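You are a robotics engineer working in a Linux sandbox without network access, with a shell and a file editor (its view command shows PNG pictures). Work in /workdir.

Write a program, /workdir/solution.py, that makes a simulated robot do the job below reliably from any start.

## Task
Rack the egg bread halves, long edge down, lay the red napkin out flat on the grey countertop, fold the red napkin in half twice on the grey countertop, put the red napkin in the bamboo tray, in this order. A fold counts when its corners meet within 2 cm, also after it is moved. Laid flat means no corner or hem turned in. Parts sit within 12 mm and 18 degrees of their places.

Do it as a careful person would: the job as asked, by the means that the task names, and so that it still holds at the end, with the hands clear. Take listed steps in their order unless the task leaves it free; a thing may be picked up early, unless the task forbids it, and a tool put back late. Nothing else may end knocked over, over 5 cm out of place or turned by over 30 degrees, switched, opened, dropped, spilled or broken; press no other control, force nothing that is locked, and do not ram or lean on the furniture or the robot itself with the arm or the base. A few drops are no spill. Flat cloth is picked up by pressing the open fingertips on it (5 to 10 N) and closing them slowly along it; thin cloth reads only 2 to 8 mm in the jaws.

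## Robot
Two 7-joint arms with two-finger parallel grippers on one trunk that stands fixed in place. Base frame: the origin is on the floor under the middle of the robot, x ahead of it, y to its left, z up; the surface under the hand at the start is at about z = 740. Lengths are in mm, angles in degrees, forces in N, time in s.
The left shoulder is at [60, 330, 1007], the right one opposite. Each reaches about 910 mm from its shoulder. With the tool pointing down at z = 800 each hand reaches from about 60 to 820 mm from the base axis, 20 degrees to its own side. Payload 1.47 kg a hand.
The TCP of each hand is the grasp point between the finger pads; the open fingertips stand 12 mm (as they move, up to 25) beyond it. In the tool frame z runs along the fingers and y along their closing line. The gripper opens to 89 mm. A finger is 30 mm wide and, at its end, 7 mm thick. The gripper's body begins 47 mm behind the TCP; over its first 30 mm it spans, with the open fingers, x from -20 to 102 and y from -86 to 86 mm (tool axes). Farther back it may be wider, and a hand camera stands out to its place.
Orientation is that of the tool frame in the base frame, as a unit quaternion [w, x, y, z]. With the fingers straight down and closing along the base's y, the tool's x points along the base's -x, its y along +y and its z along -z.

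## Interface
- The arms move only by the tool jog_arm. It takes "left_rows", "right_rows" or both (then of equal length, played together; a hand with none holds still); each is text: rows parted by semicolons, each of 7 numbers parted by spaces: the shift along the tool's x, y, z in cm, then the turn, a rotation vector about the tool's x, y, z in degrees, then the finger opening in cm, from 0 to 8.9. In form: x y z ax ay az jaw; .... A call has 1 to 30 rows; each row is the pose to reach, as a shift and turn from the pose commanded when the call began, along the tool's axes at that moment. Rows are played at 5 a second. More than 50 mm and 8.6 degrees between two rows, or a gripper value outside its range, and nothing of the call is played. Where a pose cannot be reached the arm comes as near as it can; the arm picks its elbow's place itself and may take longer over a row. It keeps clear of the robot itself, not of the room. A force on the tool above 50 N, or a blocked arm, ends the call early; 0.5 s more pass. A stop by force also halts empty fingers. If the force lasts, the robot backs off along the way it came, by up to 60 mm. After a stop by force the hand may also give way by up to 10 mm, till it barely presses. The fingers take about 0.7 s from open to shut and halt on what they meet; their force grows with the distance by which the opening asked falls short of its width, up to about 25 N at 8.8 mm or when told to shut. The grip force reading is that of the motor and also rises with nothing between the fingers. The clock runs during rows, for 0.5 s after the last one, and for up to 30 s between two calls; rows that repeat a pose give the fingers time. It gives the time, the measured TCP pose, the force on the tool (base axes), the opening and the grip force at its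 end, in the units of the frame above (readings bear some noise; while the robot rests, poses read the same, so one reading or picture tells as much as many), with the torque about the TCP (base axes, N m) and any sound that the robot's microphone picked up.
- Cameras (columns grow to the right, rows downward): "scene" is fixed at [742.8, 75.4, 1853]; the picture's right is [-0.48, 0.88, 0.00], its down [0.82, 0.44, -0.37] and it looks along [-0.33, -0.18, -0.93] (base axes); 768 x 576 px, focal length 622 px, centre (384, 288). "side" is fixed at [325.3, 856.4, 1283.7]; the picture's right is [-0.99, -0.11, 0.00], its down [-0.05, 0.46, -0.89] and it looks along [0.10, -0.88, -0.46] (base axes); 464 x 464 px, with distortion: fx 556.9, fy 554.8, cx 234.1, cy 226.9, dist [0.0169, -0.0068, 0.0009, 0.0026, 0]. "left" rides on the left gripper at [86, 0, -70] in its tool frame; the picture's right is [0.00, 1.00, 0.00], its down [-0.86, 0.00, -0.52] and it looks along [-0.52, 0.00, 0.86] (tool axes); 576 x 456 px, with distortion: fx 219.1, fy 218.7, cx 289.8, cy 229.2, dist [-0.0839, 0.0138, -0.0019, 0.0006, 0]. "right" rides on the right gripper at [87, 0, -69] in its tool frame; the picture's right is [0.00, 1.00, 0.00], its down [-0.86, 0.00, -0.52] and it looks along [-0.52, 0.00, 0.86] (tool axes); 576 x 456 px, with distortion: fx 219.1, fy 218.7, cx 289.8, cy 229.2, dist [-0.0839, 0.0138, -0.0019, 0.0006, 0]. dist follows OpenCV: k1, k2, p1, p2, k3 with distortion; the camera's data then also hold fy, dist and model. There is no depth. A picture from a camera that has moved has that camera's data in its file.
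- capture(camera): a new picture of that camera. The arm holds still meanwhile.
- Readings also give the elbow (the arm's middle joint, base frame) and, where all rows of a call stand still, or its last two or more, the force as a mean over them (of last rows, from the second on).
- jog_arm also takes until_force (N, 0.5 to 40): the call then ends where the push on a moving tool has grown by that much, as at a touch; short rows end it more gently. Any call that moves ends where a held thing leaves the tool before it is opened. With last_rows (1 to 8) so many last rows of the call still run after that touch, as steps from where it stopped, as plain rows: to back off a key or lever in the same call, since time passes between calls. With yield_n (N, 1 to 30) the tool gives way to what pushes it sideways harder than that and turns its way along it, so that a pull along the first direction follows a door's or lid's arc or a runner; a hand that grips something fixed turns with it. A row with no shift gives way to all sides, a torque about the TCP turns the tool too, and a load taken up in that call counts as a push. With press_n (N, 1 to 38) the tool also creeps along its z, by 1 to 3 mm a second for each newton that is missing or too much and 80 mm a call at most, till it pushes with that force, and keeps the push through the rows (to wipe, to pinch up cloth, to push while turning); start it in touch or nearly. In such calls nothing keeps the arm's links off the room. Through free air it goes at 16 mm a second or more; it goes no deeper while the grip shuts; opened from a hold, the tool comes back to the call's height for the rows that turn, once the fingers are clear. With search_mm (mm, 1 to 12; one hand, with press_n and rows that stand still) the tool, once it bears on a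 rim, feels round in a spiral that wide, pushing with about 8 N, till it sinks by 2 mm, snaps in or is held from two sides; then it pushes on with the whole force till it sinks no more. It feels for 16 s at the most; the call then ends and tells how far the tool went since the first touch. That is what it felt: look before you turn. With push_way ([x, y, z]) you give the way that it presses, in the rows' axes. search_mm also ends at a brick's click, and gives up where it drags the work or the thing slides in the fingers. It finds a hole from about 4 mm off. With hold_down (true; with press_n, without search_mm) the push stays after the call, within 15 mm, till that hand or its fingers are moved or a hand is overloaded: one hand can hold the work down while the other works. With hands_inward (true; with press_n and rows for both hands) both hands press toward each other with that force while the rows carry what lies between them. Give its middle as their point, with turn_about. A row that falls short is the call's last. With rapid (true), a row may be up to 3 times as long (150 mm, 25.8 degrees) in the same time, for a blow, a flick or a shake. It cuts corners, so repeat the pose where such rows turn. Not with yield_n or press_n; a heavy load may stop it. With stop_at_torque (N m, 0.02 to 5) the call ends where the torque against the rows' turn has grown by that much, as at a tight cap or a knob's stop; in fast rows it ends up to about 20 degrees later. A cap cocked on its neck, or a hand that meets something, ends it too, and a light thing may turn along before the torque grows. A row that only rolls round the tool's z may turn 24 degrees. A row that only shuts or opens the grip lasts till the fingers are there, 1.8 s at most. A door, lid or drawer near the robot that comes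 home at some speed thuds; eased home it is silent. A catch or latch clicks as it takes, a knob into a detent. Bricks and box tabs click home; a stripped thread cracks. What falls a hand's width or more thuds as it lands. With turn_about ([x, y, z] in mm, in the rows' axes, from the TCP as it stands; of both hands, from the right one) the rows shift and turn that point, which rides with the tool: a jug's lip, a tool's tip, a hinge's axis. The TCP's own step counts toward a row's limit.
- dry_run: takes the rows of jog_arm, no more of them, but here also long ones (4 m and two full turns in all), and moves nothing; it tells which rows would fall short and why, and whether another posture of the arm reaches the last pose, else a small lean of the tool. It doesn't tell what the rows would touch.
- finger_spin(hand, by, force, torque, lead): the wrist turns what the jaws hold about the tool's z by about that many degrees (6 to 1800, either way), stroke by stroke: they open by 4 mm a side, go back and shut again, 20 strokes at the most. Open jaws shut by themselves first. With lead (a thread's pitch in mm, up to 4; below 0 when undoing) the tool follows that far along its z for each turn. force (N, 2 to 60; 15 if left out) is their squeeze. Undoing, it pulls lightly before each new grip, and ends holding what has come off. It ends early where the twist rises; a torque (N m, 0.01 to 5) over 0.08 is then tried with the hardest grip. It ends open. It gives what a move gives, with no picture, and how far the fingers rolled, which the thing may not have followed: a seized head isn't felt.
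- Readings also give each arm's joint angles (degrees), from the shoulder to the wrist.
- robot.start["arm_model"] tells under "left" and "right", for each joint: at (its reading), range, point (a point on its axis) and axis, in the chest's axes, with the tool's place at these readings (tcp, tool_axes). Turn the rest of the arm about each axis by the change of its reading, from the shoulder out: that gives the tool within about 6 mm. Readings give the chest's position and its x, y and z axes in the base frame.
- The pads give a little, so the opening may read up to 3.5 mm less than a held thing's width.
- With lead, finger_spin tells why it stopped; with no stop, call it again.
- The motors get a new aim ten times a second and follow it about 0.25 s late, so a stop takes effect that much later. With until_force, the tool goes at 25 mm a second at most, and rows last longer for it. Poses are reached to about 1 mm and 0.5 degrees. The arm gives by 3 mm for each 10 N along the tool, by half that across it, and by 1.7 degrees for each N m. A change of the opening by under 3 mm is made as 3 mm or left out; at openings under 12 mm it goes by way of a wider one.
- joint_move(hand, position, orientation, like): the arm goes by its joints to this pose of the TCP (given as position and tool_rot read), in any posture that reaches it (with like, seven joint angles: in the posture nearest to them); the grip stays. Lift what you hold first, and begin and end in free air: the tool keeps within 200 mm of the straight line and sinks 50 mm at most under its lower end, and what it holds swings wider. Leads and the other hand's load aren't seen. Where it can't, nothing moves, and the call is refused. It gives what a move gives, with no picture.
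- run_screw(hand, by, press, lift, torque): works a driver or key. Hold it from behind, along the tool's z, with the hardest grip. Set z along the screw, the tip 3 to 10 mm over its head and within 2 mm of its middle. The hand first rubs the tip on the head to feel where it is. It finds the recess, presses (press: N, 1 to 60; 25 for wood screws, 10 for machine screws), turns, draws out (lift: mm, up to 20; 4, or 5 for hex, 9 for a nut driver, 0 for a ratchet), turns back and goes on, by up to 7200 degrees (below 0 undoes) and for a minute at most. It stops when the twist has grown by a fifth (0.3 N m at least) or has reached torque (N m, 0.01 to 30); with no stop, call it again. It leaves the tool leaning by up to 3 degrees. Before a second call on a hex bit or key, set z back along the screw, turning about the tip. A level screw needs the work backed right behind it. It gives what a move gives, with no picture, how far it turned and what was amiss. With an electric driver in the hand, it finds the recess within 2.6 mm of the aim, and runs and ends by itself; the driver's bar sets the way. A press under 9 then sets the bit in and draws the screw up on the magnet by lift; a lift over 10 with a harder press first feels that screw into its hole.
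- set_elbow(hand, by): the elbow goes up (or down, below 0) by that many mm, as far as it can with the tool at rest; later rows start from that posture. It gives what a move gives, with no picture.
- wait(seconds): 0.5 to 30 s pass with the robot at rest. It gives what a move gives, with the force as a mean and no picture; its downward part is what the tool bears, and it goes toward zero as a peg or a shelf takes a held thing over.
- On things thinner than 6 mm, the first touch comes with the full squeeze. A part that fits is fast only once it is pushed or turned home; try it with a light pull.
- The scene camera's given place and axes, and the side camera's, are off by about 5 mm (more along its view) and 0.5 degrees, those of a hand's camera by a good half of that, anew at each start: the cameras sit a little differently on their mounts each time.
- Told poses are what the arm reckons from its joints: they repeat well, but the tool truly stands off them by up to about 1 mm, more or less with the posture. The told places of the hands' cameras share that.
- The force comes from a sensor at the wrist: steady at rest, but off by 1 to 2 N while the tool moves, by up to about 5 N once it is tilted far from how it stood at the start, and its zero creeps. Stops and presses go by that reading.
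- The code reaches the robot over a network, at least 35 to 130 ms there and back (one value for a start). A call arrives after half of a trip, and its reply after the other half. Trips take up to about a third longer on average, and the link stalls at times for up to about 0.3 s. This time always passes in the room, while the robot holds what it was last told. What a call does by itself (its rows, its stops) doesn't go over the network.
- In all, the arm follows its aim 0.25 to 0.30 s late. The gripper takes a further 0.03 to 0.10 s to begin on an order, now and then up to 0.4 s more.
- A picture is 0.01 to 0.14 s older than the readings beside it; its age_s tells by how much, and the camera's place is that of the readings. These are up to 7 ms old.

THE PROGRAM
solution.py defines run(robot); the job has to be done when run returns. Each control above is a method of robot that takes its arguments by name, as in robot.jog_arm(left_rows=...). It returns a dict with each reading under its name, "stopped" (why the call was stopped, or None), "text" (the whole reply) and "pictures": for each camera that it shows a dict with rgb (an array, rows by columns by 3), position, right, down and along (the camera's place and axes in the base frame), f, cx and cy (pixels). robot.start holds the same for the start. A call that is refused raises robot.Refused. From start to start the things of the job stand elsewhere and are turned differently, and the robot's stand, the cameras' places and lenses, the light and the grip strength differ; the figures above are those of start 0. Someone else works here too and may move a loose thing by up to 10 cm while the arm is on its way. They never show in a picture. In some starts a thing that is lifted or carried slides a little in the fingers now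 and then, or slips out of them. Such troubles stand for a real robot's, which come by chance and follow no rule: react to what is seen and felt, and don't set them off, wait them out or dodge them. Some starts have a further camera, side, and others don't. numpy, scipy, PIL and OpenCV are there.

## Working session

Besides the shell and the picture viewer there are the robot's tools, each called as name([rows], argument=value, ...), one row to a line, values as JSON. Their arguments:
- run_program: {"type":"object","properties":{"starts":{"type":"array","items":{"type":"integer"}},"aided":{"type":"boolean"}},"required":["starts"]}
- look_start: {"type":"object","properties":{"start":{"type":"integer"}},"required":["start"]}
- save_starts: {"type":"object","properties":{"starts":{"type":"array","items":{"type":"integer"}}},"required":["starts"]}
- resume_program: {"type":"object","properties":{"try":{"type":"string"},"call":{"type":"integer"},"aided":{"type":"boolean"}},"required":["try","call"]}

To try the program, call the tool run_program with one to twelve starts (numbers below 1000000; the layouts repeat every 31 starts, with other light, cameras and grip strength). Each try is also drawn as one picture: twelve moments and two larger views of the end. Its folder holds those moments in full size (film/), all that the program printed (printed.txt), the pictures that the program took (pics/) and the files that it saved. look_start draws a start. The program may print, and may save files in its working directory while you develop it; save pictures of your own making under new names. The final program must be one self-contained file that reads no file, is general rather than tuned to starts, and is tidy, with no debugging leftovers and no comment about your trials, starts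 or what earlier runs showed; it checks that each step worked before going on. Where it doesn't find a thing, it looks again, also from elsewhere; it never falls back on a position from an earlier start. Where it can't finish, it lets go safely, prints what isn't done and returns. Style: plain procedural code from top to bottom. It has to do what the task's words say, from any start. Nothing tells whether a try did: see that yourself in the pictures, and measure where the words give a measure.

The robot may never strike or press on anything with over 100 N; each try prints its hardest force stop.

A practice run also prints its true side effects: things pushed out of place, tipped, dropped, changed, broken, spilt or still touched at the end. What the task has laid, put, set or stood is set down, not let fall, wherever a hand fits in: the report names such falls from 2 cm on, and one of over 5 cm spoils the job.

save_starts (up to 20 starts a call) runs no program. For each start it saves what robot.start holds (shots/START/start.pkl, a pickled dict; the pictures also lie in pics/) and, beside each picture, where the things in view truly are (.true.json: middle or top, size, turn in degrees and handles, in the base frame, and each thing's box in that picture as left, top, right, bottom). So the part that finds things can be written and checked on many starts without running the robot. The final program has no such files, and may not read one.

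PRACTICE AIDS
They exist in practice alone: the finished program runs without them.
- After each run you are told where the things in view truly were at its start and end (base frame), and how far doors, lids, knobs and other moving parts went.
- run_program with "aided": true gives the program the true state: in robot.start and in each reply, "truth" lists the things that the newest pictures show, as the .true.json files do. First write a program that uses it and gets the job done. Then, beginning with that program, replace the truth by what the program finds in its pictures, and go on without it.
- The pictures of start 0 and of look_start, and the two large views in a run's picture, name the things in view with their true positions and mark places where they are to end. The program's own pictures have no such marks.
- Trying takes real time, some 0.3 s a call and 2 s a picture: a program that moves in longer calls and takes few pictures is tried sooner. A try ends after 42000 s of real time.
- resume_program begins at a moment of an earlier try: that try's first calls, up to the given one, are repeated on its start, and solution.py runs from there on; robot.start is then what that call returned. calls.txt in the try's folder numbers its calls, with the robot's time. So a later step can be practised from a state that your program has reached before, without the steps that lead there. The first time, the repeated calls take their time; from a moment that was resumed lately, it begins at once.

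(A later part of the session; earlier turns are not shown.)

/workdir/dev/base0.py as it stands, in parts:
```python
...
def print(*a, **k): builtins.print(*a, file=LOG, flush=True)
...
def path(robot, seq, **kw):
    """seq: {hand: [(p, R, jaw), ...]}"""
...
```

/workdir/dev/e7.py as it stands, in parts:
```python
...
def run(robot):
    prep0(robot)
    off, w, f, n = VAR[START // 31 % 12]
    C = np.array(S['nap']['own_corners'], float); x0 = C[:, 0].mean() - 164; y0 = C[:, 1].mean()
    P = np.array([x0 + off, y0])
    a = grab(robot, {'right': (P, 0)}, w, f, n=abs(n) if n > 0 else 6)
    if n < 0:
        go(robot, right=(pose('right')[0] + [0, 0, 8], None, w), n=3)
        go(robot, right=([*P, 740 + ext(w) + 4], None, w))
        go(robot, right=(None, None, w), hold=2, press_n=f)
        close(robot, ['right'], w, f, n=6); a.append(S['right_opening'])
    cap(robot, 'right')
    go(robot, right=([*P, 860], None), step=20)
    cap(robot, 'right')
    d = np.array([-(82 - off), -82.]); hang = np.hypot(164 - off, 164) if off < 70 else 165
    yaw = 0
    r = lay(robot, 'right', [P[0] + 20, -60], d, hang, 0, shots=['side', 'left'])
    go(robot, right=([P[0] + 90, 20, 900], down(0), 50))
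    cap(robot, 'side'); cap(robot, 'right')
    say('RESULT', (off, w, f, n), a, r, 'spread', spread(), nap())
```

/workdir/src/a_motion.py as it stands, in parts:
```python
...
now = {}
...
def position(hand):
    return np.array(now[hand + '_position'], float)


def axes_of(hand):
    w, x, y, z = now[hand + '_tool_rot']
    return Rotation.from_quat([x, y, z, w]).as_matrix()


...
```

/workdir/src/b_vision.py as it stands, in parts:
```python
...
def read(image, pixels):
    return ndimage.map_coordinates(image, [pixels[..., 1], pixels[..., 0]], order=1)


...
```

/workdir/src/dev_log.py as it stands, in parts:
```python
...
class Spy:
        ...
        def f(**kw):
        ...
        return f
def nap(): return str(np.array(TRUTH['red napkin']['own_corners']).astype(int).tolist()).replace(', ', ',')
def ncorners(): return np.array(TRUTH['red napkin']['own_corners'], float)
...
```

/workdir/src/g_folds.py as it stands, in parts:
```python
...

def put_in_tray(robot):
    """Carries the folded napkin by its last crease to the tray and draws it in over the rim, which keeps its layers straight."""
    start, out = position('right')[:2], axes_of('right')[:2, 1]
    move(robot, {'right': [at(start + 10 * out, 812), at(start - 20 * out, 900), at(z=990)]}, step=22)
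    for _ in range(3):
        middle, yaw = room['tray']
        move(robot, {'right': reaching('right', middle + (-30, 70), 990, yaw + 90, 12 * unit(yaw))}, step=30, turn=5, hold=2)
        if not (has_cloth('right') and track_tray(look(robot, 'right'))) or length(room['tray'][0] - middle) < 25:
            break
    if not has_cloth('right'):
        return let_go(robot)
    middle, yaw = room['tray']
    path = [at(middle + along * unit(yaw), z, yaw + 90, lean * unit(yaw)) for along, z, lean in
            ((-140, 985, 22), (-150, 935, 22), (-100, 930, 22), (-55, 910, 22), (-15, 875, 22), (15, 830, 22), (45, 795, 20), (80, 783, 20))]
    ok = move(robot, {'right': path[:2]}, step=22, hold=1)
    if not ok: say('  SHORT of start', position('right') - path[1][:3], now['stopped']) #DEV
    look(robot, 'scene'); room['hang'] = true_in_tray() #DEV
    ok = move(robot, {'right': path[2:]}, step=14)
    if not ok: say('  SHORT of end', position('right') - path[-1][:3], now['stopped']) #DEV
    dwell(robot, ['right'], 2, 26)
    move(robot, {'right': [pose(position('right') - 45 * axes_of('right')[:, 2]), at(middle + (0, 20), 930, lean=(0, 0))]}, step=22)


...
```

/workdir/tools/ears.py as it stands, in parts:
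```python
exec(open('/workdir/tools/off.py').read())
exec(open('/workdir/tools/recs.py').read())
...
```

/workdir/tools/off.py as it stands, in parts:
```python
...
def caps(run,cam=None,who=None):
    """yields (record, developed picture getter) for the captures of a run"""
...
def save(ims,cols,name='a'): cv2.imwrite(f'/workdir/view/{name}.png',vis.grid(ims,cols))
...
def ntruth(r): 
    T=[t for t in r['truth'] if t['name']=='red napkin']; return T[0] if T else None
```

```bash
cd /workdir; cat > /tmp/tr2.py <<'E'
exec(open('/workdir/tools/off.py').read())
ims=[]
for s,k in ((66,0),(64,0),(78,0),(60,0)):
    run=f'033_start{s}'; A=caps(run); i=[j for j,r in enumerate(A) if r['who']=='put_in_tray' and r['camera']=='right'][k]
    for r in (A[i-1],A[i],A[i+2]):
        im=cv2.imread(r['file']); cv2.putText(im,f"{s} {r['who']}",(4,22),0,0.7,(255,255,0),2); ims.append(cv2.resize(im,None,fx=.55,fy=.55,interpolation=cv2.INTER_AREA))
    print(s,A[i]['now']['right_position'],np.round(np.array(ntruth(A[i])['own_corners'])-A[i]['now']['right_position']).astype(int).tolist(),A[i]['now']['right_opening'])
save([ims[i*3+j] for j in range(3) for i in range(4)],4)
E
python3 /tmp/tr2.py
```

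```text
66 [406.6, -345.0, 990.0] [[-6, 25, -212], [-8, 26, -210], [-54, -25, -192], [4, 26, -205]] 1.5
64 [463.6, -364.8, 988.1] [[-41, 40, -187], [-4, 36, -198], [-5, 37, -195], [-25, 14, -205]] 2.0
78 [310.7, -383.8, 990.2] [[-1, 84, -177], [-29, 59, -174], [-32, 65, -188], [-5, 70, -184]] 4.3
60 [469.5, -335.3, 989.6] [[-18, 79, -174], [18, 72, -176], [10, 65, -184], [-16, 67, -171]] 3.6
```

View /workdir/view/a.png

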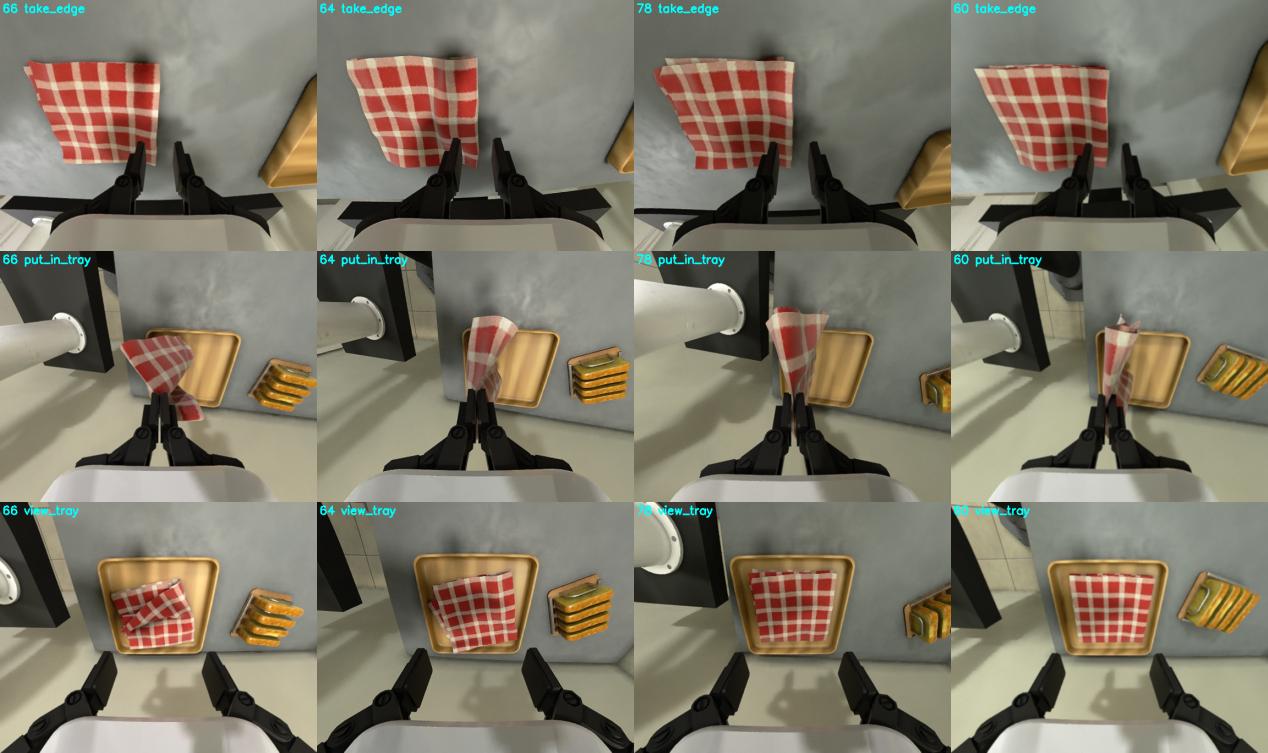

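```bash
cd /workdir; cat > /tmp/el.py <<'E'
exec(open('/workdir/tools/off.py').read())
W=collections.defaultdict(list)
for d in sorted(glob.glob('/workdir/runs/033_start*')):
    run=os.path.basename(d)
    for r in caps(run):
        W[r['who']].append((r['now']['right_elbow'][1]+330,run[9:],r['n'],r['room'].get('wall'),r['now']['right_elbow'],r['now']['right_joint angles']))
for w,v in W.items():
    v.sort(key=lambda t:t[0]); print(w,len(v),'median',round(v[len(v)//2][0]),[(round(t[0]),t[1]) for t in v[:5]])
for t in W['put_in_tray'][:6]+W['take_edge'][:3]: print(t[1:3],round(t[3]),np.round(t[4]),np.round(t[5]))
E
python3 /tmp/el.py; grep -h "STOP" runs/033_*/log.txt | grep -v "tauten\|until_force" | cut -c1-250 | head -30
```

```text
inspect_rack 14 median -30 [(-181, '87'), (-85, '72'), (-54, '89'), (-36, '67'), (-31, '69')]
pick_bread 58 median 12 [(-101, '87'), (-62, '78'), (-57, '87'), (-39, '87'), (-37, '65')]
stand_in 57 median -37 [(-190, '87'), (-180, '87'), (-171, '87'), (-163, '87'), (-113, '69')]
let_stand 48 median -30 [(-197, '87'), (-187, '87'), (-177, '87'), (-169, '87'), (-94, '69')]
lookouts 27 median 4 [(-197, '87'), (-74, '69'), (-47, '64'), (-47, '66'), (-45, '72')]
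view_napkin 492 median 82 [(-11, '87'), (-11, '87'), (6, '72'), (6, '72'), (12, '78')]
aim_at 87 median 89 [(74, '67'), (74, '67'), (75, '78'), (75, '78'), (75, '68')]
fold_again 22 median 139 [(133, '64'), (135, '64'), (135, '64'), (136, '64'), (136, '89')]
take_edge 24 median 58 [(43, '78'), (44, '87'), (45, '67'), (47, '67'), (47, '67')]
put_in_tray 24 median -39 [(-118, '87'), (-86, '78'), (-80, '78'), (-76, '87'), (-63, '65')]
view_tray 15 median 2 [(-143, '87'), (-56, '72'), (-28, '89'), (-9, '64'), (-9, '64')]
('87', 223) -984 [ 201. -448. 1241.] [ -27.   31.  -53.   96.    3.   70. -166.]
('78', 665) -578 [ -61. -416. 1265.] [ 26. -38. -28. 141. -17.  87. -88.]
('78', 667) -578 [-138. -410. 1215.] [ 14. -54. -36. 155. -32.  96. -97.]
('87', 221) -984 [ 180. -406. 1269.] [ -15.   21.  -52.   95.    6.   77. -157.]
('65', 252) -527 [ -53. -393. 1275.] [ 18. -34. -29. 148. -18.  86. -90.]
('66', 789) -531 [ -28. -385. 1286.] [ 18. -29. -30. 144. -16.  84. -92.]
('78', 388) -578 [ 161. -287. 1284.] [ 19.  12.   9. 128.  -2.  40.  33.]
('87', 213) -984 [ 159. -286. 1284.] [ 19.  11.  10. 129.  -3.  40.  42.]
('67', 615) -578 [ 159. -285. 1284.] [ 20.  11.  10. 129.  -3.  40.  42.]
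338 4751s t=652.5 together jog  |l [631,214,832] y-73 l-5,0 F[0.2,0.3,0.9] j2.0/27.5 q7=-54 |r [420,119,829] y-73 l-4,0 F[-0.1,0.5,-0.1] j0.0/22.9 q7=131 STOP stopped in row 4 (right hand): the held thing left the tool; the commanded pose is now the
357 4941s t=690.8 lay_out jog  |l [553,233,894] y-3 l-2,6 F[-0.2,1.6,-0.6] j63.2/0.1 q7=22 |r [472,117,899] y40 l0,-6 F[-0.9,-1.6,-0.9] j60.0/0.0 q7=12 STOP stopped in row 20 (left hand): the force on the tool passed its limit at 52 N (the reading
374 5291s t=727.3 together jog  |l [517,203,955] y-46 l12,-0 F[0.5,1.3,0.6] j0.0/22.5 q7=-14 |r [361,85,954] y-75 l13,1 F[0.3,0.5,0.0] j2.0/28.0 q7=125 STOP stopped in row 17 (left hand): the held thing left the tool; the commanded pose is now the
227 2447s t=383.8 together jog  |l [404,-60,768] y-1 l-1,0 F[8.7,-3.7,0.3] j2.0/25.0 q7=68 |r [510,-116,769] y75 l1,-0 F[-8.0,4.3,0.9] j2.0/25.0 q7=-54 STOP stopped in row 2 (right hand): the arm was blocked (hand on the other arm); the commanded 
496 6598s t=910.9 put_in_tray jog  |r [348,-231,989] y63 l9,-0 F[-0.1,1.2,-0.6] j3.6/24.6 q7=-44 STOP stopped in row 18 (right hand): the arm was blocked (forearm on something outside); the co
498 6625s t=913.1 put_in_tray jog  |r [342,-234,986] y65 l9,0 F[0.0,1.2,-0.7] j3.6/24.5 q7=-47 STOP stopped in row 2 (right hand): the arm was blocked (forearm on something outside); the com
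500 6652s t=915.8 put_in_tray jog  |r [309,-273,968] y73 l13,1 F[-0.2,1.2,-0.8] j3.6/25.4 q7=-60 STOP stopped in row 6 (right hand): the arm was blocked (forearm on something outside); the com
105 664s t=172.2 stand_in joi hand=right |r [799,-447,885] y45 l-25,-27 F[-0.6,0.3,-0.1] j17.0/16.3 q7=-75 STOP stopped (right hand): the arm was blocked (hand on something outside); the commanded pose 
106 667s t=173.2 stand_in jog  |r [804,-448,882] y45 l-25,-27 F[-0.4,0.3,-0.2] j17.0/15.9 q7=-74 STOP stopped in row 2 (right hand): the arm was blocked; the commanded pose is now the measured
108 672s t=174.3 stand_in jog  |r [806,-448,882] y44 l-25,-27 F[-0.4,0.2,-0.2] j17.0/15.8 q7=-74 STOP stopped in row 2 (right hand): the arm was blocked; the commanded pose is now the measured
110 678s t=176.4 stand_in jog  |r [815,-451,878] y44 l-26,-26 F[-0.5,0.3,0.1] j16.6/15.7 q7=-73 STOP stopped in row 2 (right hand): the arm was blocked (hand on something outside); the comman
112 683s t=177.7 stand_in jog  |r [820,-453,877] y43 l-26,-26 F[-0.6,0.0,-0.1] j16.6/15.9 q7=-72 STOP stopped in row 2 (right hand): the arm was blocked; the commanded pose is now the measured
118 703s t=184.6 stand_in jog  |r [833,-459,853] y41 l-27,-24 F[-0.3,0.1,-0.2] j16.6/16.5 q7=-70 STOP stopped in row 2 (right hand): the arm was blocked; the commanded pose is now the measured
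9 80s t=20.0 pick_bread jog  |r [252,-264,840] y24 l-0,-0 F[0.0,0.1,-0.2] j64.1/0.0 q7=13 STOP stopped in row 1 (right hand): the arm was blocked (forearm on something outside); the com
12 112s t=28.3 pick_bread jog  |r [251,-264,844] y24 l-1,1 F[0.2,0.4,0.2] j49.1/10.5 q7=12 STOP stopped in row 4 (right hand): the arm was blocked (forearm on something outside); the com
404 4937s t=743.2 lay_out jog  |l [459,87,900] y-44 l3,7 F[1.4,2.8,-1.9] j59.2/0.1 q7=-20 |r [505,-34,891] y4 l-3,-5 F[-0.2,-0.5,-1.1] j59.9/0.1 q7=29 STOP stopped in row 20 (left hand): the force on the tool passed its limit at 55 N (the reading
405 4942s t=745.0 gather jog  |l [466,102,870] y-66 l6,9 F[2.4,3.1,-1.8] j45.2/0.1 q7=-49 |r [503,-33,866] y25 l-5,-7 F[-1.1,-0.5,0.1] j44.8/0.0 q7=9 STOP stopped in row 6 (left hand): the force on the tool passed its limit at 58 N (the readings
406 4949s t=748.1 gather jog  |l [444,82,800] y-128 l3,4 F[1.0,1.6,-0.9] j40.3/0.0 q7=-101 |r [514,-4,795] y64 l-1,-3 F[-0.1,-2.0,-0.7] j40.0/0.0 q7=-18 STOP stopped in row 12 (left hand): the force on the tool passed its limit at 55 N (the reading
420 5180s t=774.5 together jog  |l [380,81,1043] y-67 l9,-1 F[5.3,-10.6,-1.7] j2.0/27.5 q7=-35 |r [454,17,1030] y24 l27,-1 F[-2.6,9.3,-0.2] j3.6/27.5 q7=21 STOP stopped in row 21 (left hand): the force on the tool passed its limit at 61 N (the readin
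421 5199s t=776.1 together jog  |l [357,76,1076] y-56 l9,-4 F[4.0,-8.3,0.0] j2.0/28.2 q7=-21 |r [433,16,1057] y16 l34,1 F[-3.2,8.5,3.8] j2.9/27.0 q7=32 STOP stopped in row 5 (left hand): the force on the tool passed its limit at 66 N (the readings
424 5237s t=779.6 together jog  |l [261,70,1109] y-47 l8,-5 F[1.7,-5.8,0.1] j2.0/27.6 q7=-6 |r [343,18,1084] y9 l38,2 F[-1.7,1.0,-0.1] j2.0/27.9 q7=42 STOP stopped in row 6 (left hand): the force on the tool passed its limit at 68 N (the readings
425 5259s t=781.2 together jog  |l [205,74,1075] y-40 l5,-6 F[0.8,-0.2,-0.9] j2.0/27.6 q7=3 |r [287,26,1049] y5 l38,5 F[-2.4,2.6,1.9] j2.0/27.7 q7=46 STOP stopped in row 5 (right hand): the force on the tool passed its limit at 65 N (the reading
426 5286s t=783.2 together jog  |l [330,75,971] y-37 l-1,-8 F[2.2,-3.1,-0.3] j2.0/27.1 q7=5 |r [414,26,956] y2 l32,5 F[-1.1,2.1,0.8] j2.0/28.2 q7=44 STOP stopped in row 8 (right hand): the force on the tool passed its limit at 58 N (the reading
```

```bash
cd /workdir; cat > /tmp/el2.py <<'E'
exec(open('/workdir/tools/off.py').read())
for s,ns in ((68,(497,501)),(78,(10,11,13,14,665,667)),(69,(107,109,111,113,114,115,116))):
    for r in caps(f'033_start{s}'):
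        if r['n'] in ns:
            now.update(r['now']); w=position('right')-247*axes_of('right')[:,2]
            print(s,r['n'],r['who'],'wall',round(r['room']['wall']),'tcp',position('right').round(),'wrist',w.round(),'elbow',np.round(now['right_elbow']),np.round(now['right_joint angles']))
print(now['arm_model']['right'])
E
python3 /tmp/el2.py; sed -n '104,128p' runs/033_start69/log.txt | cut -c1-190; python3 - <<'E'
import cv2,numpy as np,glob
a=cv2.imread('/workdir/runs/033_start68/pics/000_scene.png'); b=cv2.imread('/workdir/runs/033_start78/pics/000_scene.png')
fs=sorted(glob.glob('/workdir/runs/033_start68/pics/*_scene.png')); print([f.split('/')[-1] for f in fs])
c=cv2.imread([f for f in fs if 500<int(f.split('/')[-1].split('_')[0])<560][0])
cv2.imwrite('/workdir/view/a.png',np.hstack([c,b]))
E
```

```text
68 497 put_in_tray wall -481 tcp [ 348. -231.  989.] wrist [ 385. -232. 1233.] elbow [ -12. -376. 1292.] [ 27. -27.  -9. 137.  -1.  78. -44.]
78 665 put_in_tray wall -578 tcp [ 311. -384.  990.] wrist [ 363. -378. 1232.] elbow [ -61. -416. 1265.] [ 26. -38. -28. 141. -17.  87. -88.]
78 667 put_in_tray wall -578 tcp [ 190. -468.  935.] wrist [ 281. -460. 1165.] elbow [-138. -410. 1215.] [ 14. -54. -36. 155. -32.  96. -97.]
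69 107 stand_in wall -570 tcp [ 804. -448.  882.] wrist [ 702. -557. 1079.] elbow [ 302. -443. 1138.] [-29.  54.  22.  63.  21.  50. -74.]
69 111 stand_in wall -570 tcp [ 815. -451.  878.] wrist [ 711. -557. 1076.] elbow [ 310. -440. 1124.] [-28.  57.  21.  58.  20.  51. -73.]
69 115 stand_in wall -570 tcp [ 833. -462.  867.] wrist [ 721. -558. 1065.] elbow [ 321. -436. 1102.] [-26.  62.  19.  52.  18.  50. -69.]
{'at': [74.04, -25.4, -62.77, 119.38, -23.32, 74.23, -159.59], 'range': [[-175.0, 175.0], [-116.0, 118.0], [-175.0, 175.0], [-3.0, 181.0], [-175.0, 175.0], [-95.0, 178.0], [-175.0, 175.0]], 'point': [[60.0, -330.0, 0.0], [60.0, -330.0, 0.0], [25.4, -450.8, 264.7], [76.3, -442.8, 275.0], [414.0, -349.9, 250.3], [414.0, -349.9, 250.3], [485.2, -323.4, 153.2]], 'axis': [[0.0, 0.0, 1.0], [-0.9615, 0.2749, 0.0], [-0.1179, -0.4124, 0.9033], [-0.2191, 0.8981, 0.3814], [0.9019, 0.3356, -0.2721], [-0.3486, 0.9373, 0.0006], [-0.0004, 0.0004, -1.0]], 'slides': [False, False, False, False, False, False, False], 'tcp': [485.2, -323.3, 3.4], 'tool_axes': [[-1.0, 0.0002, 0.0004], [0.0002, 1.0, 0.0004], [-0.0004, 0.0004, -1.0]]}
101 647s t=165.7 take_upright jog  |r [430,-158,905] y90 l0,-61 F[0.0,0.2,0.1] j37.4/0.1 q7=-140
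102 651s t=167.1 grip jog  |r [430,-158,905] y90 l0,-61 F[0.6,0.6,0.0] j17.0/15.8 q7=-140
103 654s t=168.3 take_upright jog  |l [431,-84,900] y90 l-0,65 F[1.3,-1.5,0.6] j38.1/0.0 q7=42
104 656s t=169.4 take_upright jog  |l [430,-30,927] y90 l-0,65 F[1.0,-1.7,0.6] j38.1/0.0 q7=44
105 664s t=172.2 stand_in joi hand=right |r [799,-447,885] y45 l-25,-27 F[-0.6,0.3,-0.1] j17.0/16.3 q7=-75 STOP stopped (right hand): the arm was blocked (hand on something outside); the com
106 667s t=173.2 stand_in jog  |r [804,-448,882] y45 l-25,-27 F[-0.4,0.3,-0.2] j17.0/15.9 q7=-74 STOP stopped in row 2 (right hand): the arm was blocked; the commanded pose is now the measur
107 668s t=None stand_in cap camera=right nap [[488,-86,741],[437,0,755],[553,21,741],[614,-151,741]] 0.33
108 672s t=174.3 stand_in jog  |r [806,-448,882] y44 l-25,-27 F[-0.4,0.2,-0.2] j17.0/15.8 q7=-74 STOP stopped in row 2 (right hand): the arm was blocked; the commanded pose is now the measur
109 676s t=175.4 stand_in jog until_force=3 |r [808,-448,880] y44 l-25,-27 F[-0.4,0.0,-0.1] j16.6/16.1 q7=-74 STOP stopped in row 1 (right hand): the force on the tool changed by as much as 
##   in 3 short 73 tilt 36 0
110 678s t=176.4 stand_in jog  |r [815,-451,878] y44 l-26,-26 F[-0.5,0.3,0.1] j16.6/15.7 q7=-73 STOP stopped in row 2 (right hand): the arm was blocked (hand on something outside); the comma
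111 679s t=None stand_in cap camera=right nap [[488,-86,741],[437,0,755],[553,21,741],[614,-151,741]] 0.33
112 683s t=177.7 stand_in jog  |r [820,-453,877] y43 l-26,-26 F[-0.6,0.0,-0.1] j16.6/15.9 q7=-72 STOP stopped in row 2 (right hand): the arm was blocked; the commanded pose is now the measur
113 687s t=179.1 stand_in jog until_force=3 |r [830,-458,867] y42 l-27,-25 F[-0.4,0.4,0.0] j16.6/16.1 q7=-70 STOP stopped in row 1 (right hand): the arm was blocked; the commanded pose is no
##   in 3 short 60 tilt 36 0
114 690s t=180.2 stand_in jog  |r [833,-462,867] y40 l-28,-24 F[-0.4,0.3,-0.1] j16.6/16.3 q7=-69
115 691s t=None stand_in cap camera=right nap [[488,-86,741],[437,0,755],[553,21,741],[614,-151,741]] 0.33
116 694s t=181.5 stand_in jog  |r [834,-464,862] y40 l-28,-23 F[-0.5,0.1,0.0] j16.6/15.8 q7=-69
117 700s t=183.5 stand_in jog until_force=3 |r [834,-460,842] y40 l-28,-23 F[-0.4,-0.1,0.1] j16.6/15.7 q7=-70 STOP stopped in row 6 (right hand): the force on the tool changed by as much as 
##   in 3 short 34 tilt 36 0
118 703s t=184.6 stand_in jog  |r [833,-459,853] y41 l-27,-24 F[-0.3,0.1,-0.2] j16.6/16.5 q7=-70 STOP stopped in row 2 (right hand): the arm was blocked; the commanded pose is now the measur
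119 707s t=185.7 pass_to_left jog  |l [430,15,947] y90 l-0,65 F[1.1,-1.9,0.3] j38.1/0.1 q7=47
## TRUTHMOVE toast rack [823.0, -426.0, 761.0] 41.0 [790.0, -369.0, 761.0] 51.0 185.7
120 715s t=188.3 pass_to_left joi hand=right |r [430,-157,905] y90 l0,-62 F[0.0,0.2,0.0] j16.6/15.6 q7=-140
121 719s t=189.8 pass_to_left jog  |l [430,-84,901] y90 l-0,65 F[1.1,-1.5,0.7] j38.1/0.1 q7=42
['000_scene.png', '149_scene.png', '250_scene.png', '408_scene.png', '553_scene.png', '560_scene.png']
```

View /workdir/view/a.png

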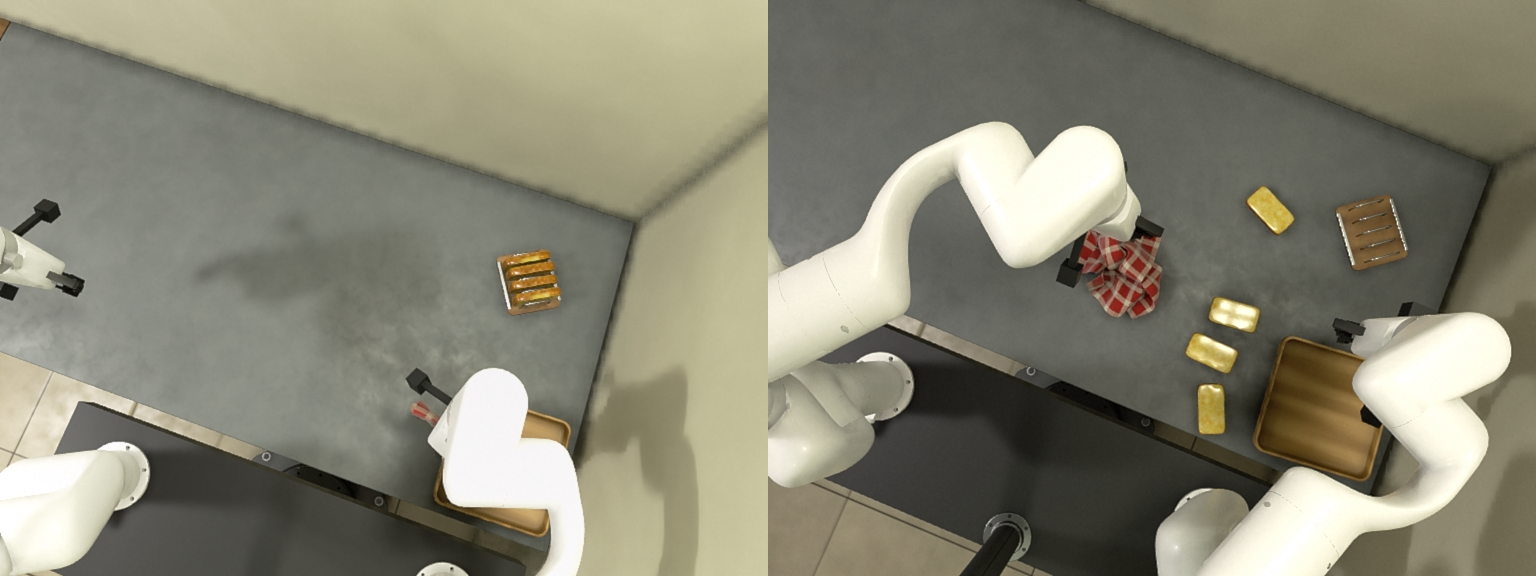

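```bash
cd /workdir; wc -l src/*.py; cat tools/b.sh; cat src/a_motion.py
```

```text
  241 src/a_motion.py
  312 src/b_vision.py
  321 src/c_bread.py
   79 src/dev_log.py
   97 src/e_eyes.py
  257 src/f_cloth.py
  267 src/g_folds.py
   51 src/h_job.py
 1625 total
#!/bin/bash
cd /workdir; cat src/[a-c]_*.py $(ls src/[e-y]_*.py 2>/dev/null) src/dev_log.py "$@" > solution.py; python3 -m py_compile solution.py && wc -l solution.py
import collections
import itertools
import math

import cv2
import numpy as np
from scipy import ndimage
from scipy.optimize import least_squares
from scipy.spatial.transform import Rotation

HANDS = ('left', 'right')
SIDES = {'left': 1, 'right': -1}
TABLE = 740.0
KEEP = float('nan')
UP = np.array([0.0, 0.0, 1.0])

BREAD = np.array([93.0, 49.0, 17.0])
PLATE = np.array([112.0, 128.0, 6.0])
HOOPS = 42.0
SLOTS = (39.0, 13.0, -13.0, -39.0)
TRAY = np.array([220.0, 220.0, 30.0])
SIDE = 330.0
ROUNDS = 5

now = {}
jaws = {}
greys = {}
mounts = {}
room = {}


class Trouble(Exception):
    """A step could not be done."""


# ---------------------------------------------------------------- geometry

def wrap(angle, period=360.0):
    return (angle + period / 2) % period - period / 2


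def unit(angle):
    return np.array([math.cos(math.radians(angle)), math.sin(math.radians(angle))])


def heading(vector):
    return math.degrees(math.atan2(vector[1], vector[0]))


def length(vector):
    return float(np.linalg.norm(vector))


def spot(xy, z):
    return np.array([xy[0], xy[1], z], float)


def level(yaw):
    """Axes with x along yaw and z up."""
    return Rotation.from_rotvec(UP * yaw, degrees=True).as_matrix()


def frame(yaw, lean=(0, 0)):
    """Tool axes: fingers down, camera toward yaw, then the wrist leant along lean (degrees)."""
    c, s = unit(yaw)
    upright = np.array([[c, s, 0], [s, -c, 0], [0, 0, -1]])
    return Rotation.from_rotvec([-lean[1], lean[0], 0], degrees=True).as_matrix() @ upright


def yaw_and_lean(axes):
    back = -axes[:, 2]
    tilt = math.degrees(math.atan2(length(back[:2]), back[2]))
    lean = back[:2] * tilt / max(length(back[:2]), 1e-9)
    upright = Rotation.from_rotvec([lean[1], -lean[0], 0], degrees=True).as_matrix() @ axes
    return heading(upright[:, 0]), lean


def tip_length(opening):
    """How far the fingertips stand beyond the TCP."""
    return math.sqrt(55 ** 2 - (opening / 2 - 8.5) ** 2) - 29.7


def shoulder(hand):
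    return np.array(now['chest position']) + now['arm_model'][hand]['point'][0]


def slack(hand, point, lean=(0, 0)):
    """Reach that the arm has to spare at this pose (mm)."""
    along = frame(0, lean)[:, 2]
    wrist = np.asarray(point, float) - 247 * along - shoulder(hand)
    axial = wrist @ along
    return 649 - math.hypot(axial, length(wrist - axial * along) - 76)


def outward(hand, point):
    return heading(np.asarray(point)[:2] - shoulder(hand)[:2])


def easy_yaw(hand, point, yaw):
    """Of the two yaws with the same closing line, the one farther from the wrist's stop."""
    base = outward(hand, point)
    return base + wrap(yaw - base, 180)


def reach_lean(hand, point, spare=25):
    """The least lean toward the shoulder that brings the point within reach."""
    toward = -unit(outward(hand, point))
    for tilt in range(0, 60, 2):
        if slack(hand, point, toward * tilt) >= spare:
            break
    return toward * tilt


def leans_to_reach(hand, tip, yaw, most_across):
    """The least leans, along yaw and across it, with which the fingertips get to a point; None if they cannot."""
    toward = -unit(outward(hand, tip))
    along, across = (way if way @ toward > 0 else -way for way in (unit(yaw), unit(yaw + 90)))
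    for first, second in sorted(itertools.product(range(0, 50, 2), range(most_across + 1)), key=lambda t: t[0] + 4 * t[1]):
        lean = along * first + across * second
        if slack(hand, tip - 24 * frame(yaw, lean)[:, 2], lean) >= 10:
            return along * first, across * second
    return None


# ---------------------------------------------------------------- motion

def note(reply):
    now.update({key: value for key, value in reply.items() if key != 'pictures' and value is not None})
    now['stopped'] = reply.get('stopped')
    return reply


def position(hand):
    return np.array(now[hand + '_position'], float)


def axes_of(hand):
    w, x, y, z = now[hand + '_tool_rot']
    return Rotation.from_quat([x, y, z, w]).as_matrix()


def opening(hand):
    return now[hand + '_opening']


def force(hand):
    return np.array(now[hand + '_force'], float)


def at(xy=(KEEP, KEEP), z=KEEP, yaw=KEEP, lean=(KEEP, KEEP), jaw=KEEP):
    """A waypoint; what is left out stays as it was."""
    return np.array([xy[0], xy[1], z, yaw, lean[0], lean[1], jaw], float)


def pose(point, axes=None, jaw=KEEP):
    """A waypoint from a point and tool axes."""
    return at(point, point[2], *(() if axes is None else yaw_and_lean(axes)), jaw=jaw)


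def reaching(hand, xy, z, yaw=KEEP, lean=(0, 0), jaw=KEEP):
    """A waypoint, leant further toward the shoulder if it would be out of reach."""
    toward = -unit(outward(hand, xy))
    more = next((tilt for tilt in range(0, 56, 2) if slack(hand, spot(xy, z), lean + toward * tilt) >= 14), 56)
    return at(xy, z, yaw, lean + toward * more, jaw)


def here(hand):
    return pose(position(hand), axes_of(hand), jaws[hand])


def play(robot, rows, **options):
    """Plays rows (mm and degrees, in tool axes) for one hand or both."""
    text = {hand + '_rows': '; '.join(' '.join(f'{v:.3f}' for v in np.multiply(row, [.1, .1, .1, 1, 1, 1, .1]))
                                     for row in rows[hand]) for hand in rows}
    note(robot.jog_arm(**text, **options))
    for hand in rows:
        jaws[hand] = rows[hand][-1][6]
    return not now['stopped']


def waypoints(hand, targets):
    """Fills in a hand's waypoints, with yaws that keep the wrist off its stop."""
    path = [here(hand)]
    base = outward(hand, path[0][:2])
    roll = now[hand + '_joint angles'][6] * SIDES[hand]
    path[0][3] = base + roll + wrap(path[0][3] - base - roll)
    for target in targets:
        point = np.where(np.isnan(target), path[-1], target)
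        if not np.isnan(target[3]):
            base = outward(hand, point[:2])
            near = path[-1][3] + wrap(point[3] - path[-1][3])
            point[3] = near if abs(near - base) < 185 else base + wrap(point[3] - base)
        path.append(point)
    return path


def move(robot, targets, step=45, turn=8, hold=0, **options):
    """Moves the hands together through their waypoints; False where the robot stopped on the way."""
    paths = {hand: waypoints(hand, np.atleast_2d(points)) for hand, points in targets.items()}
    poses = {hand: [] for hand in paths}
    for leg in range(len(next(iter(paths.values()))) - 1):
        spans = {hand: path[leg + 1] - path[leg] for hand, path in paths.items()}
        count = max(max(math.ceil(length(span[:3]) / step), math.ceil((abs(span[3]) + length(span[4:6])) / turn), 1)
                    for span in spans.values())
        for hand, path in paths.items():
            poses[hand] += [path[leg] + spans[hand] * k / count for k in range(1, count + 1)]
    for hand in poses:
        poses[hand] += [poses[hand][-1]] * hold
    for first in range(0, len(next(iter(poses.values()))), 30):
        rows = {}
        for hand in poses:
            start, axes = position(hand), axes_of(hand)
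            rows[hand] = [[*(axes.T @ (pose[:3] - start)),
                           *Rotation.from_matrix(axes.T @ frame(pose[3], pose[4:6])).as_rotvec(degrees=True), pose[6]]
                          for pose in poses[hand][first:first + 30]]
        try:
            if not play(robot, rows, **options):
                return False
        except robot.Refused:
            return False
    return all(length(position(hand) - paths[hand][-1][:3]) < 12 for hand in paths)


def dwell(robot, hands, rows=2, jaw=None, **options):
    """Rows in place, at a new opening if one is given."""
    return play(robot, {hand: [[0, 0, 0, 0, 0, 0, jaws[hand] if jaw is None else jaw]] * rows for hand in hands}, **options)


def repose(robot, hand, target):
    """Brings the arm to a waypoint by its joints, with the elbow up; the grip stays."""
    target = np.where(np.isnan(target), here(hand), target)
    x, y, z, w = Rotation.from_matrix(frame(target[3], target[4:6])).as_quat()
    side = SIDES[hand]
    swing = outward(hand, target)
    stretch = length(target[:2] + 4 * target[4:6] - shoulder(hand)[:2])
    like = [-side * swing, (stretch - 440) / 7, 0, min(200 - stretch / 6, 160), 0, 60, side * wrap(target[3] - swing)]
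    try:
        note(robot.joint_move(hand=hand, position=target[:3].tolist(), orientation=[w, x, y, z], like=[float(v) for v in like]))
    except robot.Refused:
        return move(robot, {hand: target})
    return length(position(hand) - target[:3]) < 12
```

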